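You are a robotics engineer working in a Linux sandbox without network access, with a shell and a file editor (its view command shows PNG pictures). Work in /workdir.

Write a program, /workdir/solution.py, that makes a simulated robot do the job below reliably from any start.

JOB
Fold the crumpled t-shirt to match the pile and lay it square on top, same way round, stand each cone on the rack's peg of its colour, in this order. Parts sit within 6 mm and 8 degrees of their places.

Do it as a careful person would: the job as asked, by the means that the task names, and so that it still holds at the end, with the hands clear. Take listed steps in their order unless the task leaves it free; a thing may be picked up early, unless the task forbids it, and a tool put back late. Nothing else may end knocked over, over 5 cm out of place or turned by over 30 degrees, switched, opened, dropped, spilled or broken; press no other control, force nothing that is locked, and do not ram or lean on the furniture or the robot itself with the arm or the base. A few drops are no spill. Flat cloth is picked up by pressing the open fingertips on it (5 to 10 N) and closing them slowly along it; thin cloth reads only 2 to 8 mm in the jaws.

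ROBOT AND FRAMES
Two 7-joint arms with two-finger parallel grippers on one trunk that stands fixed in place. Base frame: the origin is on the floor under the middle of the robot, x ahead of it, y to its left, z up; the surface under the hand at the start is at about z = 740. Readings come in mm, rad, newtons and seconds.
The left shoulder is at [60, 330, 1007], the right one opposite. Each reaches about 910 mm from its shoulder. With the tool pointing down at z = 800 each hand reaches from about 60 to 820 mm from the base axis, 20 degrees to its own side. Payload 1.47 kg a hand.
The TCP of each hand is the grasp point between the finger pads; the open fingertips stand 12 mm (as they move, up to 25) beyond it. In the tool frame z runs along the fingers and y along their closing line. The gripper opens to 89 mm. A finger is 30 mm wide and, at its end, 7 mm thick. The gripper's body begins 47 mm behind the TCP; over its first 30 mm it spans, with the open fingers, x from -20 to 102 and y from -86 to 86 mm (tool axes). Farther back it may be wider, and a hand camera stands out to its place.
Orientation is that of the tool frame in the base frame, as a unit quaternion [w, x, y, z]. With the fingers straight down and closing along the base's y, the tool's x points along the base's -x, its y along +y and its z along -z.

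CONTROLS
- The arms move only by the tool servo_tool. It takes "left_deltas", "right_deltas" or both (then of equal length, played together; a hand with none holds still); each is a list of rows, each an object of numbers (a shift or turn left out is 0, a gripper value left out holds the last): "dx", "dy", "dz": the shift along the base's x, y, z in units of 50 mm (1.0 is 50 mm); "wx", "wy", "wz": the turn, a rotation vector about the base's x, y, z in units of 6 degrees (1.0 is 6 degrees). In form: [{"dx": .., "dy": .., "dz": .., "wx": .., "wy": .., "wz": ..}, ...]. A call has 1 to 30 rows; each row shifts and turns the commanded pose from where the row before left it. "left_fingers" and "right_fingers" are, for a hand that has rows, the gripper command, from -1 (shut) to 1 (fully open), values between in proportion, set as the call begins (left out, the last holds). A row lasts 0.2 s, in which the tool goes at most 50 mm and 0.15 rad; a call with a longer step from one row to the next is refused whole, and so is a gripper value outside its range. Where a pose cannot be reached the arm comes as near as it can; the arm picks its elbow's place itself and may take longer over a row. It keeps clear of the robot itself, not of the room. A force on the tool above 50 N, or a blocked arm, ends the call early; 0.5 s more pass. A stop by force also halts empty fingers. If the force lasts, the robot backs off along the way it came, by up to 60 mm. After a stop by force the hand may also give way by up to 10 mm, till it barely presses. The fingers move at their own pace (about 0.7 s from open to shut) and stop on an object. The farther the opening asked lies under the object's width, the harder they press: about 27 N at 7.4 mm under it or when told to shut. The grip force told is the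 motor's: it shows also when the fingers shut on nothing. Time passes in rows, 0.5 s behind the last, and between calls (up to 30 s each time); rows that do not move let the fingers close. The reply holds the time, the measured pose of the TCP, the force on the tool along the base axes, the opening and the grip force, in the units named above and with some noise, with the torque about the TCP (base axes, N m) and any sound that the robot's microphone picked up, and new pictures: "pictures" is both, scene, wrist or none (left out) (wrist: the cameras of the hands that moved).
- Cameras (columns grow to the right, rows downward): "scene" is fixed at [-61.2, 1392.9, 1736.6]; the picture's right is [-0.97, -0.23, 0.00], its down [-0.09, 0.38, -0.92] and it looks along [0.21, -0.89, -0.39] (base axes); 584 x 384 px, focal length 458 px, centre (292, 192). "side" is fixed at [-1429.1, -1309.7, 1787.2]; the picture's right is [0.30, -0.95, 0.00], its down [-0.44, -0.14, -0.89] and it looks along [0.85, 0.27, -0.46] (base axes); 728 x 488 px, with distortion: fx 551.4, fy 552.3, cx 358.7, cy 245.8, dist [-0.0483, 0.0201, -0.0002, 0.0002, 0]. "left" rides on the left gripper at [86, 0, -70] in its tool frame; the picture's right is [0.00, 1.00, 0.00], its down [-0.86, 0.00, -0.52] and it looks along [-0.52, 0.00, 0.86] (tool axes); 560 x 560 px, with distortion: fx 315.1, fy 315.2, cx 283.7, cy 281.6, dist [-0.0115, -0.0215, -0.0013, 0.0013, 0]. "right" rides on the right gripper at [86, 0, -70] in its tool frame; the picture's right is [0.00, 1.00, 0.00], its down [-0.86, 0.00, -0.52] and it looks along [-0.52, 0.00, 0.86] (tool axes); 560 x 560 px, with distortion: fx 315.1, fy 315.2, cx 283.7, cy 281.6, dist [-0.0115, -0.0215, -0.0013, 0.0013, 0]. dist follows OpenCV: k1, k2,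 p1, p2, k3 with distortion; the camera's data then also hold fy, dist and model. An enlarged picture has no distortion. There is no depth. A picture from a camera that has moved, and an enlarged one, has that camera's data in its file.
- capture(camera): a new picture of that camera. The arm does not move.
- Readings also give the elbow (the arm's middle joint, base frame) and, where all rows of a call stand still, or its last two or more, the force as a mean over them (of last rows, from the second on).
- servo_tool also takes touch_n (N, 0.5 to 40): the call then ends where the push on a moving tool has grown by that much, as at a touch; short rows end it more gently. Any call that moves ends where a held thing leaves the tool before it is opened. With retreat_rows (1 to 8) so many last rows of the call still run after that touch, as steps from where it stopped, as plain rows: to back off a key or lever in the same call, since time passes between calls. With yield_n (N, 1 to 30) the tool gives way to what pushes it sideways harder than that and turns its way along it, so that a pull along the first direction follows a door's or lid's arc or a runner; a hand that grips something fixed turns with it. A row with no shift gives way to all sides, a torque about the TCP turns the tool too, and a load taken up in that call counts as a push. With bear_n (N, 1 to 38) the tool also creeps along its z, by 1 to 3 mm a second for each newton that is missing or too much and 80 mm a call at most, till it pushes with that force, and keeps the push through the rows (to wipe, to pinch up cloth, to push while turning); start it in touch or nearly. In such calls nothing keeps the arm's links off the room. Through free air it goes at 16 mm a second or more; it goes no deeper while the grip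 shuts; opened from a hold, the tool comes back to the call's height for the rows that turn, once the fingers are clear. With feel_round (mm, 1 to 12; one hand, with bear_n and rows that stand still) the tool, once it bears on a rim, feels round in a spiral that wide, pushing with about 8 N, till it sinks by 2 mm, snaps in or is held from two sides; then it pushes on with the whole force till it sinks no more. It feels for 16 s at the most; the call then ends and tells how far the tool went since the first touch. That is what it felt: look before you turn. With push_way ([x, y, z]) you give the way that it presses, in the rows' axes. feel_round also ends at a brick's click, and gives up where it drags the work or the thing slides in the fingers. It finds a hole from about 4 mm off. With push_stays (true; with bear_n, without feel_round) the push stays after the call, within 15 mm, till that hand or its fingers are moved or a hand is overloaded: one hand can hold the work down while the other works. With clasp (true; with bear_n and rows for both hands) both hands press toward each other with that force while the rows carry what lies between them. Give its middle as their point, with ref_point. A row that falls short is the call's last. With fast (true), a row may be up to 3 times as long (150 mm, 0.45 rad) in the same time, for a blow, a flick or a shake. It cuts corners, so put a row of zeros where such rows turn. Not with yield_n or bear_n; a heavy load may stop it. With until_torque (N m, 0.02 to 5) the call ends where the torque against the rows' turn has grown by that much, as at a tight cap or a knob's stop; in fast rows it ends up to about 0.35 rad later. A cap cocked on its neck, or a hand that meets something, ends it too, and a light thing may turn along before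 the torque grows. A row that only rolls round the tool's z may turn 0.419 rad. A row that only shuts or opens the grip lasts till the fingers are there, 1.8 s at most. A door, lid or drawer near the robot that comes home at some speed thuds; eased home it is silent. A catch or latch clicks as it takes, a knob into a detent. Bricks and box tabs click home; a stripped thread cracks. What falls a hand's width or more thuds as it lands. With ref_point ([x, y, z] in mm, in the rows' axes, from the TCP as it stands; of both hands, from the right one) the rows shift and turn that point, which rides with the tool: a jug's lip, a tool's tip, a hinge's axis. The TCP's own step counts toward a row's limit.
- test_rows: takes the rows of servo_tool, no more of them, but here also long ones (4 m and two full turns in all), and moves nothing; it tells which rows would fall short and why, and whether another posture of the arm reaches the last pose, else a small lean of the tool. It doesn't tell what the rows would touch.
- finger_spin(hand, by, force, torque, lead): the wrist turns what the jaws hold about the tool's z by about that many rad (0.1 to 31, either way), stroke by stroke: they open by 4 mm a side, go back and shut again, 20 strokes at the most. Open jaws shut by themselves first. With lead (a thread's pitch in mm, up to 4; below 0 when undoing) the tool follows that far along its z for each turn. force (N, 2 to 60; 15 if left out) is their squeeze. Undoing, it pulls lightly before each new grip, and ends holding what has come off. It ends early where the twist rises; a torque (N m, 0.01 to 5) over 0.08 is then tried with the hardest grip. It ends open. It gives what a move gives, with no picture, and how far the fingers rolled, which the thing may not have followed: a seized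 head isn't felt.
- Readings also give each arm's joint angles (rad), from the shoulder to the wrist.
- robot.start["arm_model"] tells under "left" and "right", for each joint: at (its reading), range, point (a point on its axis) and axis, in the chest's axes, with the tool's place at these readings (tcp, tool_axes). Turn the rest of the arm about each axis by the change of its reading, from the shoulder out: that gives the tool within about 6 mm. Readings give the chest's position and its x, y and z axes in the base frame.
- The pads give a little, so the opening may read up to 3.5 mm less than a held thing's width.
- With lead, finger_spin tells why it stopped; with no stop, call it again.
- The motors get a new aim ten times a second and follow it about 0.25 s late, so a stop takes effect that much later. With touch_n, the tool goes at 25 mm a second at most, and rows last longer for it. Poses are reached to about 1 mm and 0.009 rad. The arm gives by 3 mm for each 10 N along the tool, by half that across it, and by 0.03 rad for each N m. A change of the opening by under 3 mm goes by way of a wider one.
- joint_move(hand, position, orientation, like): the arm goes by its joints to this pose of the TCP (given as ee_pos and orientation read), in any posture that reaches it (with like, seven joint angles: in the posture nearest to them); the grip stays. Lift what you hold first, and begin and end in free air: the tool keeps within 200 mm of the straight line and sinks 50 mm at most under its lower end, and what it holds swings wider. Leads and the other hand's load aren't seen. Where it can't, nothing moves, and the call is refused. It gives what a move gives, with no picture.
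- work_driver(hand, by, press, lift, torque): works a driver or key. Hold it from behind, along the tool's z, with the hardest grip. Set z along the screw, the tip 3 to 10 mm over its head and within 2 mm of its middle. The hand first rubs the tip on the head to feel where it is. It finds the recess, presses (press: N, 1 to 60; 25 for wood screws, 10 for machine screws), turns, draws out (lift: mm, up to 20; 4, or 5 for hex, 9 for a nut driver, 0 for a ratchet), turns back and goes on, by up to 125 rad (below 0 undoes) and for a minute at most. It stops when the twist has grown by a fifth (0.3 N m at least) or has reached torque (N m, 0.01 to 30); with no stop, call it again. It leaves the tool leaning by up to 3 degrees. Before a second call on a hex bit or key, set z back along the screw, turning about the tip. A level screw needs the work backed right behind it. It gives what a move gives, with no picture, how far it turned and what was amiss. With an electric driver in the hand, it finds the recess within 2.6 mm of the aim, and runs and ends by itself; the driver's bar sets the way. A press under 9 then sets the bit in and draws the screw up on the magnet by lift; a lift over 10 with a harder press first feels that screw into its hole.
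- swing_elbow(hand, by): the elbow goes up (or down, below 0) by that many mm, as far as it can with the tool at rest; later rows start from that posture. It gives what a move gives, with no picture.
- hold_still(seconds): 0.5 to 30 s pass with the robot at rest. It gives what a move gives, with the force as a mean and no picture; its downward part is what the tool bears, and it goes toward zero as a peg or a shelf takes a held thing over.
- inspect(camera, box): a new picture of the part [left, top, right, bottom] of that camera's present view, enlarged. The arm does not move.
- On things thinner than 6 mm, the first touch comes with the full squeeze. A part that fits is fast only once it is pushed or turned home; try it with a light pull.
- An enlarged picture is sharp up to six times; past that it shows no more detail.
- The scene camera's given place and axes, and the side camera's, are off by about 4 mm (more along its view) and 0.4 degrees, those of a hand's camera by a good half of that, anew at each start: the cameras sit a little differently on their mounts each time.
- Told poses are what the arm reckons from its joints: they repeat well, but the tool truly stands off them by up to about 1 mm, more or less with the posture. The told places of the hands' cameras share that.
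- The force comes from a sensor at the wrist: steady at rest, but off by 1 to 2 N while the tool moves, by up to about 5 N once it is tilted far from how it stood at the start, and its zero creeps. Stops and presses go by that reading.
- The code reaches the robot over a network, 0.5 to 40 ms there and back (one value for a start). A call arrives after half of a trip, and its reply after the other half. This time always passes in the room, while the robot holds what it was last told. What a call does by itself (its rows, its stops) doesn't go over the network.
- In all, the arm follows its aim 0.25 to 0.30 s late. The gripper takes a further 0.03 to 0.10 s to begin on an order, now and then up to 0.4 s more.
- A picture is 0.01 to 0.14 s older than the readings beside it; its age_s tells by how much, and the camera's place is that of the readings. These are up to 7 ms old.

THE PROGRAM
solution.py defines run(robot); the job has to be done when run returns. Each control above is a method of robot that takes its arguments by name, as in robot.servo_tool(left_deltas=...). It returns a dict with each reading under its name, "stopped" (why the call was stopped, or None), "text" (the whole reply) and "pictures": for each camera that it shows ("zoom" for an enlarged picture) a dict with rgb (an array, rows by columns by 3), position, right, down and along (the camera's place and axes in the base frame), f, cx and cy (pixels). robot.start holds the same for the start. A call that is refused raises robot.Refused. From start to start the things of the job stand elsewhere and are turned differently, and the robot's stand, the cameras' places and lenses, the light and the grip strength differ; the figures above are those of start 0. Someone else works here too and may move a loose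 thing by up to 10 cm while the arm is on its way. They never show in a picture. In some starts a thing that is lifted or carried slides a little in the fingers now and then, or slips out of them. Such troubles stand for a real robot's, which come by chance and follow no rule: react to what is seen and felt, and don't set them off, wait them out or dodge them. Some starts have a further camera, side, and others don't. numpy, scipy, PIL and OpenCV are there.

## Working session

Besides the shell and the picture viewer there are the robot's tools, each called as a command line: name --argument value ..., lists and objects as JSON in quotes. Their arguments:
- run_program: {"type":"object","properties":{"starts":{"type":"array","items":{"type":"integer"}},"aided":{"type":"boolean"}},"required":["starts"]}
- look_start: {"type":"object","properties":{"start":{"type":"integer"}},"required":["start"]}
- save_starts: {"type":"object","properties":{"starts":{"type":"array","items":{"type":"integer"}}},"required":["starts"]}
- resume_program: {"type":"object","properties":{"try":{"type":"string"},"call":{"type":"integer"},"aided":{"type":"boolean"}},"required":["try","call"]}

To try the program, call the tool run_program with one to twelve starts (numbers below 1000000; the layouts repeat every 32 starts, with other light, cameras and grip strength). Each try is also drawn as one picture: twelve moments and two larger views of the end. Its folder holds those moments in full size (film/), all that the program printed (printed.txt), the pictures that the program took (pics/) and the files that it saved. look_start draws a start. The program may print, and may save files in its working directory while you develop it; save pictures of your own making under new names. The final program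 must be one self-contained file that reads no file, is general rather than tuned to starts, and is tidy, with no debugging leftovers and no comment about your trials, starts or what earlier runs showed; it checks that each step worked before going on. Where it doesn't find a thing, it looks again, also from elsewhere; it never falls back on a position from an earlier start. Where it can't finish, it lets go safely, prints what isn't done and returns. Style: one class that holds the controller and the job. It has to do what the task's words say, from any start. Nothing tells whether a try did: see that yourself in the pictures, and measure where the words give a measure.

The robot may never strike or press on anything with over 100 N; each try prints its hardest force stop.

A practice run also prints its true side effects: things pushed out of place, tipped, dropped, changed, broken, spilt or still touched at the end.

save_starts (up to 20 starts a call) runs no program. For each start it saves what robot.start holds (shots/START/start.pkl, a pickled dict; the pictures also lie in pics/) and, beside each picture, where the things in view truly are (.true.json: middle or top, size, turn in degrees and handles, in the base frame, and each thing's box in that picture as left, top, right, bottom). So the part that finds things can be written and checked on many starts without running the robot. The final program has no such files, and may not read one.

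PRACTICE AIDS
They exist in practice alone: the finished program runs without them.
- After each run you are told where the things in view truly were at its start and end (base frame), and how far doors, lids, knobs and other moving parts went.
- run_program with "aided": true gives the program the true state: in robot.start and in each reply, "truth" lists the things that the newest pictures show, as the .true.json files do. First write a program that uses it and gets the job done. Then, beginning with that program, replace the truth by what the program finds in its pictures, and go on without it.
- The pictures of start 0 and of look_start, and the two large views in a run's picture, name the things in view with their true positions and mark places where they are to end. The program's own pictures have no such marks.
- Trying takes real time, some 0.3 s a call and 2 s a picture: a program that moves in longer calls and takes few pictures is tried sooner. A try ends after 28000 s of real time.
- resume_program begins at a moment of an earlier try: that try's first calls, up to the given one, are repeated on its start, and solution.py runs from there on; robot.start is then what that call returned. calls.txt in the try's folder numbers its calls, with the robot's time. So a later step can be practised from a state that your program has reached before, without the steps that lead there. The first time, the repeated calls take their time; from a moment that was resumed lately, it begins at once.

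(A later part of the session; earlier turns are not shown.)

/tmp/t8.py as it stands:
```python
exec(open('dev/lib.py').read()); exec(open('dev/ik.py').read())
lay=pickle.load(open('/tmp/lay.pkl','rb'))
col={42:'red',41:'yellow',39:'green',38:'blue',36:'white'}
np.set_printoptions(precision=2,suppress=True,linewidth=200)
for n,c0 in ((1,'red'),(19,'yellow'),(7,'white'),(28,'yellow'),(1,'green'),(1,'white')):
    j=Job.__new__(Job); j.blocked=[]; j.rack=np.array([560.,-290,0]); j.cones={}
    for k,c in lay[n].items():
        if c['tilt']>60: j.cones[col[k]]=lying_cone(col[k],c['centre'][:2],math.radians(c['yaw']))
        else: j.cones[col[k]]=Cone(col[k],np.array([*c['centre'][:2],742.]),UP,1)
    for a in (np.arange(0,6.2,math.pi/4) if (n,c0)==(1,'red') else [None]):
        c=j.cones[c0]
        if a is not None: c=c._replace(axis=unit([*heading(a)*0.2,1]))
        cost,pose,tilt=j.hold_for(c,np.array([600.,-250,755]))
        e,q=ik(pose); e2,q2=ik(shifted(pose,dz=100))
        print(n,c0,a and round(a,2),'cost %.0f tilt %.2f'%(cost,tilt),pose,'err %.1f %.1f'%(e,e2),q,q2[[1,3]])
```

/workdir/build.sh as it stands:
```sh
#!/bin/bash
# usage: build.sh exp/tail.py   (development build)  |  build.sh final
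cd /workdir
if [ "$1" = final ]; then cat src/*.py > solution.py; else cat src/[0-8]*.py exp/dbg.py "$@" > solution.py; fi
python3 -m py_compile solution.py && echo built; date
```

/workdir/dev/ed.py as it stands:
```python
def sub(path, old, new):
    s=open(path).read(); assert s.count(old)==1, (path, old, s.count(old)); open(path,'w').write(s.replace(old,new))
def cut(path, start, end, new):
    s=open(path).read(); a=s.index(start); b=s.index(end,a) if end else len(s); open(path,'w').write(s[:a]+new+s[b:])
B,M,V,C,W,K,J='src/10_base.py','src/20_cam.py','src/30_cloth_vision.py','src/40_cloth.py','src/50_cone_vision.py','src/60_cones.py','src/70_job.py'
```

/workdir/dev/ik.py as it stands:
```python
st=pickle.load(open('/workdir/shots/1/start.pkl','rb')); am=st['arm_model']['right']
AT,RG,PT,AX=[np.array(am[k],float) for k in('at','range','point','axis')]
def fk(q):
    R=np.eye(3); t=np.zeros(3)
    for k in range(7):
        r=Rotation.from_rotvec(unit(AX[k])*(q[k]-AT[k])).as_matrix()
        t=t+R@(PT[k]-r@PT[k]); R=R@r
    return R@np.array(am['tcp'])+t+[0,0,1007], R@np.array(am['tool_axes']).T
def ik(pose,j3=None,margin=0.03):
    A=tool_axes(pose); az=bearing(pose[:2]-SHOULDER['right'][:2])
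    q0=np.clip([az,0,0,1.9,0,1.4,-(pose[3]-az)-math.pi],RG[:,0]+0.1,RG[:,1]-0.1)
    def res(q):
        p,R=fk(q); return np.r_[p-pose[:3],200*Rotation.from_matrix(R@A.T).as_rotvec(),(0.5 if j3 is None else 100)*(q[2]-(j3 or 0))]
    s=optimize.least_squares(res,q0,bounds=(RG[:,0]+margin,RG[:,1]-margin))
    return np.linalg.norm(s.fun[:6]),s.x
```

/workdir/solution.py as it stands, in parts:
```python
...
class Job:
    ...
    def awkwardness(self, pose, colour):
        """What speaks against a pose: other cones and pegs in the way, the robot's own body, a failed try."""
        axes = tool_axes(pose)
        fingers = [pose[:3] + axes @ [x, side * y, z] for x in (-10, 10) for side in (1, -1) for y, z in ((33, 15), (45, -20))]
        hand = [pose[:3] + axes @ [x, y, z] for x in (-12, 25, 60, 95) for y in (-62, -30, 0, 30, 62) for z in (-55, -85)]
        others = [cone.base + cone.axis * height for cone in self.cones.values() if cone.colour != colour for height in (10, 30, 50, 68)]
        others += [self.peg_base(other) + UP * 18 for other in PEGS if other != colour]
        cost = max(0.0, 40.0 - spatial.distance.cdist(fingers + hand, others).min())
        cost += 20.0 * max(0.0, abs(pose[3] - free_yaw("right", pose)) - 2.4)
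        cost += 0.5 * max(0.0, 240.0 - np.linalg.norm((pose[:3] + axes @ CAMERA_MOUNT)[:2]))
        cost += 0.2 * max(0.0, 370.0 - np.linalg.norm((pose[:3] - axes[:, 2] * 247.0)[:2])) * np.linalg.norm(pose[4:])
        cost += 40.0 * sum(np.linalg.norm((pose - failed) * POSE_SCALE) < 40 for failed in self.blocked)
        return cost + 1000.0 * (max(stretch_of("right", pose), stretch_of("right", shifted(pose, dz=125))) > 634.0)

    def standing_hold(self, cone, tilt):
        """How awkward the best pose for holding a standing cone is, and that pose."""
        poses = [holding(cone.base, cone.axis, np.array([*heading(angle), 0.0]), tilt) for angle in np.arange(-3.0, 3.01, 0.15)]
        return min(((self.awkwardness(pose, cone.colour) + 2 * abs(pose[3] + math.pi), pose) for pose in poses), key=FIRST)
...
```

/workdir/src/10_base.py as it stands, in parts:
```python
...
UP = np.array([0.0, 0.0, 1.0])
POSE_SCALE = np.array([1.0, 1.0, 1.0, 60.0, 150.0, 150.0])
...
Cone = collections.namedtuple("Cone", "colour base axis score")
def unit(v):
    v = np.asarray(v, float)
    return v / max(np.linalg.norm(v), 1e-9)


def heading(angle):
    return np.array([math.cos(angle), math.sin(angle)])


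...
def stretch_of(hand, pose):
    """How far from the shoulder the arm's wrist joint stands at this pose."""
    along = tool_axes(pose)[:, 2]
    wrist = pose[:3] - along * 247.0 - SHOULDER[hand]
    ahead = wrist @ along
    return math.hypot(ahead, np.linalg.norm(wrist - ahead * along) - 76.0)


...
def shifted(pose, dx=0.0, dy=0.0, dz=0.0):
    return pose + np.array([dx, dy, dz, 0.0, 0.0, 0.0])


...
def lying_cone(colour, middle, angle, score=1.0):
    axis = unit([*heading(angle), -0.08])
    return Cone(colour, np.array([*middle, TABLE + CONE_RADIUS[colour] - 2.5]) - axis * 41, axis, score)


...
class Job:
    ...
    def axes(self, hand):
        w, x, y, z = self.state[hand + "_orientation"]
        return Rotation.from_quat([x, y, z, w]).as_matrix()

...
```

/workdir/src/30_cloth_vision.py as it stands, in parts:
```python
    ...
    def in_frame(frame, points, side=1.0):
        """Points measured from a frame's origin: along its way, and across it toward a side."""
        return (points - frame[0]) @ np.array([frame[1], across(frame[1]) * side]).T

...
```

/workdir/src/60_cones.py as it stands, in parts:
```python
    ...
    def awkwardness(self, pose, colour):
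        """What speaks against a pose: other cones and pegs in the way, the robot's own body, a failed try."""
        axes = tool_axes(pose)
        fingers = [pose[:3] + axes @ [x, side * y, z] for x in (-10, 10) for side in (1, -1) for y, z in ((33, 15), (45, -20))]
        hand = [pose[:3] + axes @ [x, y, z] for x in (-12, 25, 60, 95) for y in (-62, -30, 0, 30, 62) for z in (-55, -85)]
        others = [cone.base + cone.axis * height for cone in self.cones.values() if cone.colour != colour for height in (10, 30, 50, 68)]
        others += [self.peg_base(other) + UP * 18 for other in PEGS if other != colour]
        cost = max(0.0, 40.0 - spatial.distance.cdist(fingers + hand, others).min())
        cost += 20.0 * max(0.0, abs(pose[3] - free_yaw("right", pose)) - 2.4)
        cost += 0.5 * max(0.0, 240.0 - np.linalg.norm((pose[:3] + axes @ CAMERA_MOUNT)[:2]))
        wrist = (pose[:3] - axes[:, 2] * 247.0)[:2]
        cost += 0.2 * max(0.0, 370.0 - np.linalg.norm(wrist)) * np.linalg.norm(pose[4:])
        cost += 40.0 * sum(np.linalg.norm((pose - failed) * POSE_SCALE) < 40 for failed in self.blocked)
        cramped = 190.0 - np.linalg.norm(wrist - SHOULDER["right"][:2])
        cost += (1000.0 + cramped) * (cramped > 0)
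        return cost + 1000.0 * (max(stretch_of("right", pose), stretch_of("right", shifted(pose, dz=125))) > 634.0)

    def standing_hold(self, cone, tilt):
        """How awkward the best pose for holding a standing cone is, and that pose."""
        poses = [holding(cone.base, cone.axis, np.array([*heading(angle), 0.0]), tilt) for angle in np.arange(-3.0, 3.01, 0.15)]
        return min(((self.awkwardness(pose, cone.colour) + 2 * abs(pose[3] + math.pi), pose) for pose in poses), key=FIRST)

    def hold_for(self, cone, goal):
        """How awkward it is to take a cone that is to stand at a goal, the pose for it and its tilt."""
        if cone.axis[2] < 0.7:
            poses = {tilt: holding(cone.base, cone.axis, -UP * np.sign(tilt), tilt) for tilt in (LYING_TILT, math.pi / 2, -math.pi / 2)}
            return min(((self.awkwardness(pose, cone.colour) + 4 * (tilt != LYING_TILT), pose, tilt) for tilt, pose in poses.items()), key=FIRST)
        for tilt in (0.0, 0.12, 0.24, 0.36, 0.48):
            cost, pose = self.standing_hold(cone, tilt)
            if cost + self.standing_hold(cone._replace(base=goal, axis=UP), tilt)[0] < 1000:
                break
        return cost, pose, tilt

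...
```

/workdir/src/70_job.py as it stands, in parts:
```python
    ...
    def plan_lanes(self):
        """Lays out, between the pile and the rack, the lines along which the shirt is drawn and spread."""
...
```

```bash
cd /workdir && python3 - <<'EOF'
exec(open('dev/ed.py').read())
cut(K,"        wrist = (pose[:3]","    def standing_hold",'''        cost += 0.2 * max(0.0, 370.0 - np.linalg.norm((pose[:3] - axes[:, 2] * 247.0)[:2])) * np.linalg.norm(pose[4:])
        cost += 40.0 * sum(np.linalg.norm((pose - failed) * POSE_SCALE) < 40 for failed in self.blocked)
        low, high = stretch_of("right", pose), stretch_of("right", shifted(pose, dz=125))
        beyond = max(low - 634.0, high - 634.0, (110.0 if np.linalg.norm(pose[4:]) < 0.01 else 165.0) - low)
        return cost + (1000.0 + beyond) * (beyond > 0)

''')
sub(K,"for tilt in (0.0, 0.12, 0.24, 0.36, 0.48):","for tilt in np.arange(0.0, 0.85, 0.12):")
EOF
cat >> /tmp/t8.py <<'EOF'
print('lying:')
for n in sorted(lay):
  for k0,c0 in lay[n].items():
    if c0['tilt']<5: continue
    j=Job.__new__(Job); j.blocked=[]; j.rack=np.array([2560.,-290,0]); j.cones={}
    for k,c in lay[n].items():
        if c['tilt']>60: j.cones[col[k]]=lying_cone(col[k],c['centre'][:2],math.radians(c['yaw']))
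        else: j.cones[col[k]]=Cone(col[k],np.array([*c['centre'][:2],742.]),UP,1)
    out=[]
    for flip in (0,math.pi):
        c=j.cones[col[k0]]
        if c0['tilt']>60: c=lying_cone(col[k0],c0['centre'][:2],math.radians(c0['yaw'])+flip)
        else: c=c._replace(axis=unit([*heading(flip)*0.2,1]))
        cost,pose,tilt=j.hold_for(c,np.array([600.,-250,755]))
        out.append('cost %.0f tilt %.2f stretch %.0f err %.1f'%(cost,tilt,stretch_of('right',pose),ik(pose)[0]))
    print(n,col[k0],c0['centre'][:2],c0['tilt'],out)
EOF
python3 /tmp/t8.py
```

```text
1 red 0.0 cost 0 tilt 0.00 [ 248.16 -291.    802.8    -3.14   -0.2    -0.  ] err 0.0 0.0 [ 0.17 -0.53  0.    3.03  0.05  0.84  0.14] [-0.8   2.85]
1 red 0.79 cost 0 tilt 0.00 [ 244.6  -282.4   802.8    -3.15   -0.14   -0.14] err 0.0 0.0 [ 0.33 -0.56 -0.    3.05 -0.12  0.84  0.43] [-0.84  2.87]
1 red 1.57 cost 13 tilt 0.12 [ 237.95 -277.17  802.23   -5.56   -0.09   -0.28] err 0.0 0.0 [ 0.37 -0.55  0.15  3.05 -0.16  0.86  3.02] [-0.83  2.88]
1 red 2.36 cost 9 tilt 0.36 [ 234.81 -284.69  802.12   -0.3    -0.21   -0.04] err 0.0 0.0 [ 0.24 -0.57  0.    3.05  0.02  0.87 -2.61] [-0.84  2.87]
1 red 3.14 cost 10 tilt 0.48 [ 229.23 -282.64  800.32   -5.27   -0.05   -0.41] err 0.0 0.0 [ 0.6  -0.51  0.    3.04 -0.38  0.93  3.02] [-0.81  2.88]
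1 red 3.93 cost 5 tilt 0.48 [ 233.97 -306.59  799.18   -0.84   -0.18    0.5 ] err 0.0 0.0 [-0.33 -0.44 -0.    3.02  0.51  0.97 -3.01] [-0.77  2.89]
1 red 4.71 cost 6 tilt 0.24 [ 240.31 -305.77  801.35   -0.56   -0.2     0.33] err 0.0 0.0 [-0.16 -0.51 -0.    3.03  0.37  0.91 -3.01] [-0.8   2.88]
1 red 5.5 cost 4 tilt 0.12 [ 245.57 -297.15  802.77   -5.09   -0.18    0.03] err 0.0 0.0 [ 0.13 -0.57  0.    3.05  0.07  0.84  2.02] [-0.84  2.87]
19 yellow None cost 0 tilt 0.00 [ 219.   -429.    804.     -3.14    0.     -0.  ] err 0.0 0.0 [-1.23 -1.19  1.05  3.13  1.04  1.19 -1.22] [-1.1  3. ]
7 white None cost 0 tilt 0.00 [ 260.   -322.    804.     -3.14    0.     -0.  ] err 0.0 0.0 [-0.42 -0.85  0.72  3.13  0.71  0.86 -0.41] [-1.02  2.97]
28 yellow None cost 0 tilt 0.00 [ 262.   -357.    804.     -3.14    0.     -0.  ] err 0.0 0.0 [-0.52 -0.78  0.6   3.13  0.59  0.79 -0.51] [-1.    2.96]
1 green None cost 1 tilt 1.19 [ 316.97 -153.58  771.16   -3.07   -0.46   -0.03] err 0.0 0.0 [ 0.49  0.19 -0.    2.44  0.22  0.95  0.25] [-0.05  2.37]
1 white None cost 6 tilt 1.57 [ 279.04 -499.    767.54   -6.3     0.08   -0.  ] err 0.0 0.0 [-0.66 -0.19  0.    2.98  0.17  0.29  2.34] [-0.6  2.9]
lying:
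1 red [236.0, -291.0] 11 ['cost 0 tilt 0.00 stretch 173 err 0.0', 'cost 10 tilt 0.48 stretch 166 err 0.0']
1 green [311.0, -154.0] 94 ['cost 1 tilt 1.19 stretch 341 err 0.0', 'cost 15 tilt -1.57 stretch 214 err 0.0']
1 white [279.0, -499.0] 94 ['cost 6 tilt 1.57 stretch 185 err 0.0', 'cost 6 tilt -1.57 stretch 217 err 0.0']
5 red [333.0, -414.0] 10 ['cost 0 tilt 0.00 stretch 274 err 0.0', 'cost 3 tilt 0.12 stretch 167 err 0.0']
5 yellow [376.0, -494.0] 13 ['cost 3 tilt 0.00 stretch 340 err 0.0', 'cost 0 tilt 0.00 stretch 230 err 0.0']
7 red [292.0, -486.0] 16 ['cost 0 tilt 0.00 stretch 262 err 0.0', 'cost 2 tilt 0.12 stretch 168 err 0.0']
9 red [300.0, -502.0] 10 ['cost 2 tilt 0.00 stretch 276 err 0.0', 'cost 0 tilt 0.00 stretch 175 err 0.0']
9 yellow [387.0, -506.0] 12 ['cost 0 tilt 0.00 stretch 355 err 0.0', 'cost 0 tilt 0.00 stretch 246 err 0.0']
13 red [448.0, -535.0] 11 ['cost 2 tilt 0.00 stretch 422 err 0.0', 'cost 0 tilt 0.00 stretch 312 err 0.0']
13 green [349.0, -487.0] 94 ['cost 6 tilt -1.57 stretch 270 err 0.0', 'cost 2 tilt 1.19 stretch 175 err 0.0']
14 red [303.0, -245.0] 12 ['cost 0 tilt 0.00 stretch 246 err 0.0', 'cost 5 tilt 0.24 stretch 169 err 0.0']
14 green [305.0, -402.0] 11 ['cost 0 tilt 0.00 stretch 245 err 0.0', 'cost 4 tilt 0.24 stretch 168 err 0.0']
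15 yellow [458.0, -481.0] 11 ['cost 0 tilt 0.00 stretch 411 err 0.0', 'cost 0 tilt 0.00 stretch 296 err 0.0']
17 blue [396.0, -268.0] 94 ['cost 4 tilt -1.57 stretch 247 err 0.0', 'cost 0 tilt 1.19 stretch 386 err 0.0']
18 red [346.0, -217.0] 13 ['cost 0 tilt 0.00 stretch 295 err 0.0', 'cost 0 tilt 0.00 stretch 179 err 0.0']
18 green [415.0, -159.0] 94 ['cost 4 tilt -1.57 stretch 299 err 0.0', 'cost 0 tilt 1.19 stretch 442 err 0.0']
20 green [458.0, -349.0] 94 ['cost 0 tilt 1.19 stretch 446 err 0.0', 'cost 4 tilt -1.57 stretch 303 err 0.0']
20 white [309.0, -368.0] 94 ['cost 4 tilt 1.57 stretch 169 err 0.0', 'cost 0 tilt 1.19 stretch 244 err 0.0']
23 red [336.0, -484.0] 11 ['cost 0 tilt 0.00 stretch 300 err 0.0', 'cost 0 tilt 0.00 stretch 192 err 0.0']
25 red [370.0, -597.0] 10 ['cost 1 tilt 0.00 stretch 385 err 0.0', 'cost 0 tilt 0.00 stretch 291 err 0.0']
26 green [550.0, -429.0] 94 ['cost 0 tilt 1.19 stretch 429 err 0.0', 'cost 4 tilt -1.57 stretch 426 err 0.0']
26 blue [397.0, -598.0] 94 ['cost 0 tilt 1.19 stretch 285 err 0.0', 'cost 0 tilt 1.19 stretch 449 err 0.0']
28 white [493.0, -319.0] 82 ['cost 0 tilt 1.19 stretch 414 err 0.0', 'cost 4 tilt -1.57 stretch 350 err 0.0']
29 red [392.0, -608.0] 10 ['cost 0 tilt 0.00 stretch 409 err 0.0', 'cost 0 tilt 0.00 stretch 314 err 0.0']
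29 green [513.0, -445.0] 11 ['cost 0 tilt 0.00 stretch 455 err 0.0', 'cost 0 tilt 0.00 stretch 335 err 0.0']
30 red [284.0, -105.0] 11 ['cost 0 tilt 0.00 stretch 292 err 0.0', 'cost 5 tilt 0.00 stretch 205 err 0.0']
31 yellow [297.0, -490.0] 94 ['cost 8 tilt -1.57 stretch 191 err 0.0', 'cost 15 tilt -1.57 stretch 230 err 0.0']
```

```bash
cd /workdir && ./build.sh final && cat > /tmp/pre3.py <<'EOF'
def sv(self):
    self.pile=(np.array([457.,350]),np.array([1.,0])); self.edge=300.; self.shirt=np.array([753.,407]); self.rack=np.array([700,-400,0.]); self.plan_lanes()
Job.survey=sv; Job.clear_lane=lambda s:None; Job.rack_cones=lambda s:set()
def watch(name):
    inner = getattr(Job, name)
    def step(self):
        print(name, 't%.0f' % self.state['time'], end='; ')
        return inner(self)
    step.__name__ = name
    setattr(Job, name, step)
for _n in ('unravel', 'spread', 'fold_sleeves', 'fold_up', 'stack', 'unstack'): watch(_n)
EOF
ls runs/022_start72/pics | grep left.png | tr '\n' ' '; echo
PRE="$(cat /tmp/pre3.py)" timeout 500 python3 dev/mock.py runs/022_start72 140 018 033 052 074 099 123 123 123 140 142 157 157 140 033 052 074 099 123 123 123 140 142 159  2>&1 | cut -c1-1500 | tail -20
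PRE="Job.fold_shirt=lambda s:None" timeout 250 python3 dev/mock.py runs/023_start108 002 004 007 009 011 014 016 018 021 023 016 2>&1 | sort | uniq -c | cut -c1-200 | tail
```

```text
built
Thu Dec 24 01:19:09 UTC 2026
000_left.png 002_left.png 004_left.png 018_left.png 033_left.png 052_left.png 074_left.png 099_left.png 123_left.png 140_left.png 157_left.png 159_left.png 169_left.png 171_left.png 
unravel t0; spread t16; spread t49; fold_sleeves t86; fold_up t105; fold_up t126; fold_up t137; fold_up t144; stack t170; unravel t176; spread t190; spread t222; fold_sleeves t259; fold_up t278; fold_up t299; fold_up t311; fold_up t318; stack t343; unravel t349; Trying again: the shirt is nowhere to be seen
unravel t357; Trying again: the shirt is nowhere to be seen
unravel t364; Trying again: the shirt is nowhere to be seen
unravel t371; Trying again: the shirt is nowhere to be seen
unravel t377; Trying again: the shirt is nowhere to be seen
unravel t384; Trying again: the shirt is nowhere to be seen
unravel t391; Trying again: the shirt is nowhere to be seen
unravel t398; Trying again: the shirt is nowhere to be seen
unravel t405; Trying again: the shirt is nowhere to be seen
unravel t411; Trying again: the shirt is nowhere to be seen
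Not done: the t-shirt does not lie neatly folded on the pile.
      1 Not done: the t-shirt does not lie neatly folded on the pile.
      1 Not done: these cones are not on their pegs: blue, green, red, white, yellow
      4 Trying again: the blue cone can't be made out
      4 Trying again: the green cone can't be made out
      4 Trying again: the red cone can't be made out
      7 Trying again: the white cone can't be made out
      1 Trying again: the white cone got away
      4 Trying again: the yellow cone can't be made out
```

```bash
cd /workdir && cat >> /tmp/pre3.py <<'EOF'
_pf=Job.pack_frame
def pf(self,o):
    f=_pf(self,o); print('pack',np.ptp(self.in_frame(f,o),axis=0).round(),self.pile,end='; '); return f
Job.pack_frame=pf
EOF
PRE="$(cat /tmp/pre3.py); PATIENCE=400; ONE_FOLDING=100" timeout 500 python3 dev/mock.py runs/022_start72 140 018 033 052 074 099 123 123 123 140 142 157 157 140 033 052 074 099 123 123 123 140 142 159  2>&1 | cut -c1-1500 | tail -20; ls runs/025_start160/pics | grep png | tr '\n' ' '; grep -n "^-- step" runs/025_start160/log.txt
```

```text
unravel t0; spread t16; spread t49; fold_sleeves t86; fold_up t105; fold_up t126; fold_up t137; fold_up t144; stack t170; pack [238. 205.] (array([453.06268311, 349.86035156]), array([ 0.99985088, -0.01726921])); unravel t176; spread t190; spread t222; fold_sleeves t259; fold_up t278; fold_up t299; fold_up t311; fold_up t318; stack t343; pack [238. 205.] (array([453.06268311, 349.86035156]), array([ 0.99985088, -0.01726921])); unstack t380; spread t394; Trying again: the shirt is nowhere to be seen
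spread t398; Trying again: the shirt is nowhere to be seen
Not done: the t-shirt does not lie neatly folded on the pile.
000_left.png 000_right.png 000_scene.png 000_side.png 002_left.png 004_left.png 007_right.png 009_right.png 011_right.png 014_right.png 016_right.png 018_right.png 021_right.png 023_right.png 040_right.png 043_right.png 045_right.png 062_right.png 065_left.png 078_left.png 102_left.png 122_left.png 146_left.png 168_left.png 180_left.png 196_left.png 198_left.png 212_left.png 214_left.png 217_right.png 219_right.png 228_right.png 239_right.png 241_right.png 249_right.png 261_right.png 263_right.png 272_right.png 282_right.png 284_right.png 293_right.png 303_right.png 306_right.png 314_right.png 325_right.png 327_left.png 348_left.png 368_left.png 389_left.png 410_left.png 431_left.png 451_left.png 472_left.png 474_left.png 476_left.png 478_right.png 480_left.png 482_left.png 484_left.png 487_right.png 489_left.png 491_left.png 493_left.png 495_right.png 497_left.png 499_left.png 501_left.png 503_right.png 506_left.png 508_left.png 510_left.png 512_right.png 514_left.png 516_left.png 518_left.png 521_right.png 523_left.png 525_left.png 527_left.png 529_right.png 531_left.png 533_left.png 535_left.png 537_right.png 539_left.png 541_left.png 543_left.png 545_right.png 548_left.png 550_left.png 553_left.png 555_right.png 557_left.png 559_left.png 561_left.png 563_right.png 565_left.png 567_left.png 569_left.png 571_right.png 55:-- step unravel t69 {'unravel': 1}
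67:-- step spread t94 {'spread': 1}
88:-- step spread t136 {'spread': 2}
106:-- step fold_sleeves t171 {'spread': 2, 'fold_sleeves': 1}
127:-- step fold_up t210 {'spread': 2, 'fold_sleeves': 1, 'fold_up': 1}
150:-- step fold_up t250 {'spread': 2, 'fold_sleeves': 1, 'fold_up': 2}
164:-- step fold_up t269 {'spread': 2, 'fold_sleeves': 1, 'fold_up': 3}
181:-- step stack t304 {'spread': 2, 'fold_sleeves': 1, 'fold_up': 3, 'stack': 1}
312:-- step unstack t496 {'spread': 2, 'fold_sleeves': 1, 'fold_up': 3, 'stack': 1, 'unstack': 1}
336:-- step unstack t520 {'spread': 2, 'fold_sleeves': 1, 'fold_up': 3, 'stack': 1, 'unstack': 2}
360:-- step unstack t543 {'spread': 2, 'fold_sleeves': 1, 'fold_up': 3, 'stack': 1, 'unstack': 3}
384:-- step unstack t566 {'spread': 2, 'fold_sleeves': 1, 'fold_up': 3, 'stack': 1, 'unstack': 4}
408:-- step unstack t588 {'spread': 2, 'fold_sleeves': 1, 'fold_up': 3, 'stack': 1, 'unstack': 5}
432:-- step unstack t613 {'spread': 2, 'fold_sleeves': 1, 'fold_up': 3, 'stack': 1, 'unstack': 6}
456:-- step unstack t637 {'spread': 2, 'fold_sleeves': 1, 'fold_up': 3, 'stack': 1, 'unstack': 7}
480:-- step unravel t659 {'spread': 2, 'fold_sleeves': 1, 'fold_up': 3, 'stack': 1, 'unstack': 8}
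490:-- step unravel t667 {'spread': 2, 'fold_sleeves': 1, 'fold_up': 3, 'stack': 1, 'unstack': 8, 'unravel': 1}
500:-- step unravel t677 {'spread': 2, 'fold_sleeves': 1, 'fold_up': 3, 'stack': 1, 'unstack': 8, 'unravel': 2}
510:-- step unravel t685 {'spread': 2, 'fold_sleeves': 1, 'fold_up': 3, 'stack': 1, 'unstack': 8, 'unravel': 3}
520:-- step unravel t693 {'spread': 2, 'fold_sleeves': 1, 'fold_up': 3, 'stack': 1, 'unstack': 8, 'unravel': 4}
531:-- step unravel t706 {'spread': 2, 'fold_sleeves': 1, 'fold_up': 3, 'stack': 1, 'unstack': 8, 'unravel': 5}
541:-- step unravel t715 {'spread': 2, 'fold_sleeves': 1, 'fold_up': 3, 'stack': 1, 'unstack': 8, 'unravel': 6}
551:-- step unravel t724 {'spread': 2, 'fold_sleeves': 1, 'fold_up': 3, 'stack': 1, 'unstack': 8, 'unravel': 7}
561:-- step unravel t733 {'spread': 2, 'fold_sleeves': 1, 'fold_up': 3, 'stack': 1, 'unstack': 8, 'unravel': 8}
571:-- step unravel t742 {'spread': 2, 'fold_sleeves': 1, 'fold_up': 3, 'stack': 1, 'unstack': 8, 'unravel': 9}
582:-- step unravel t756 {'spread': 2, 'fold_sleeves': 1, 'fold_up': 3, 'stack': 1, 'unstack': 8, 'unravel': 10}
```

```bash
cd /workdir && ./build.sh final && cp -r src /tmp/src_026
```

```text
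built
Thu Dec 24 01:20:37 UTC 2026
```

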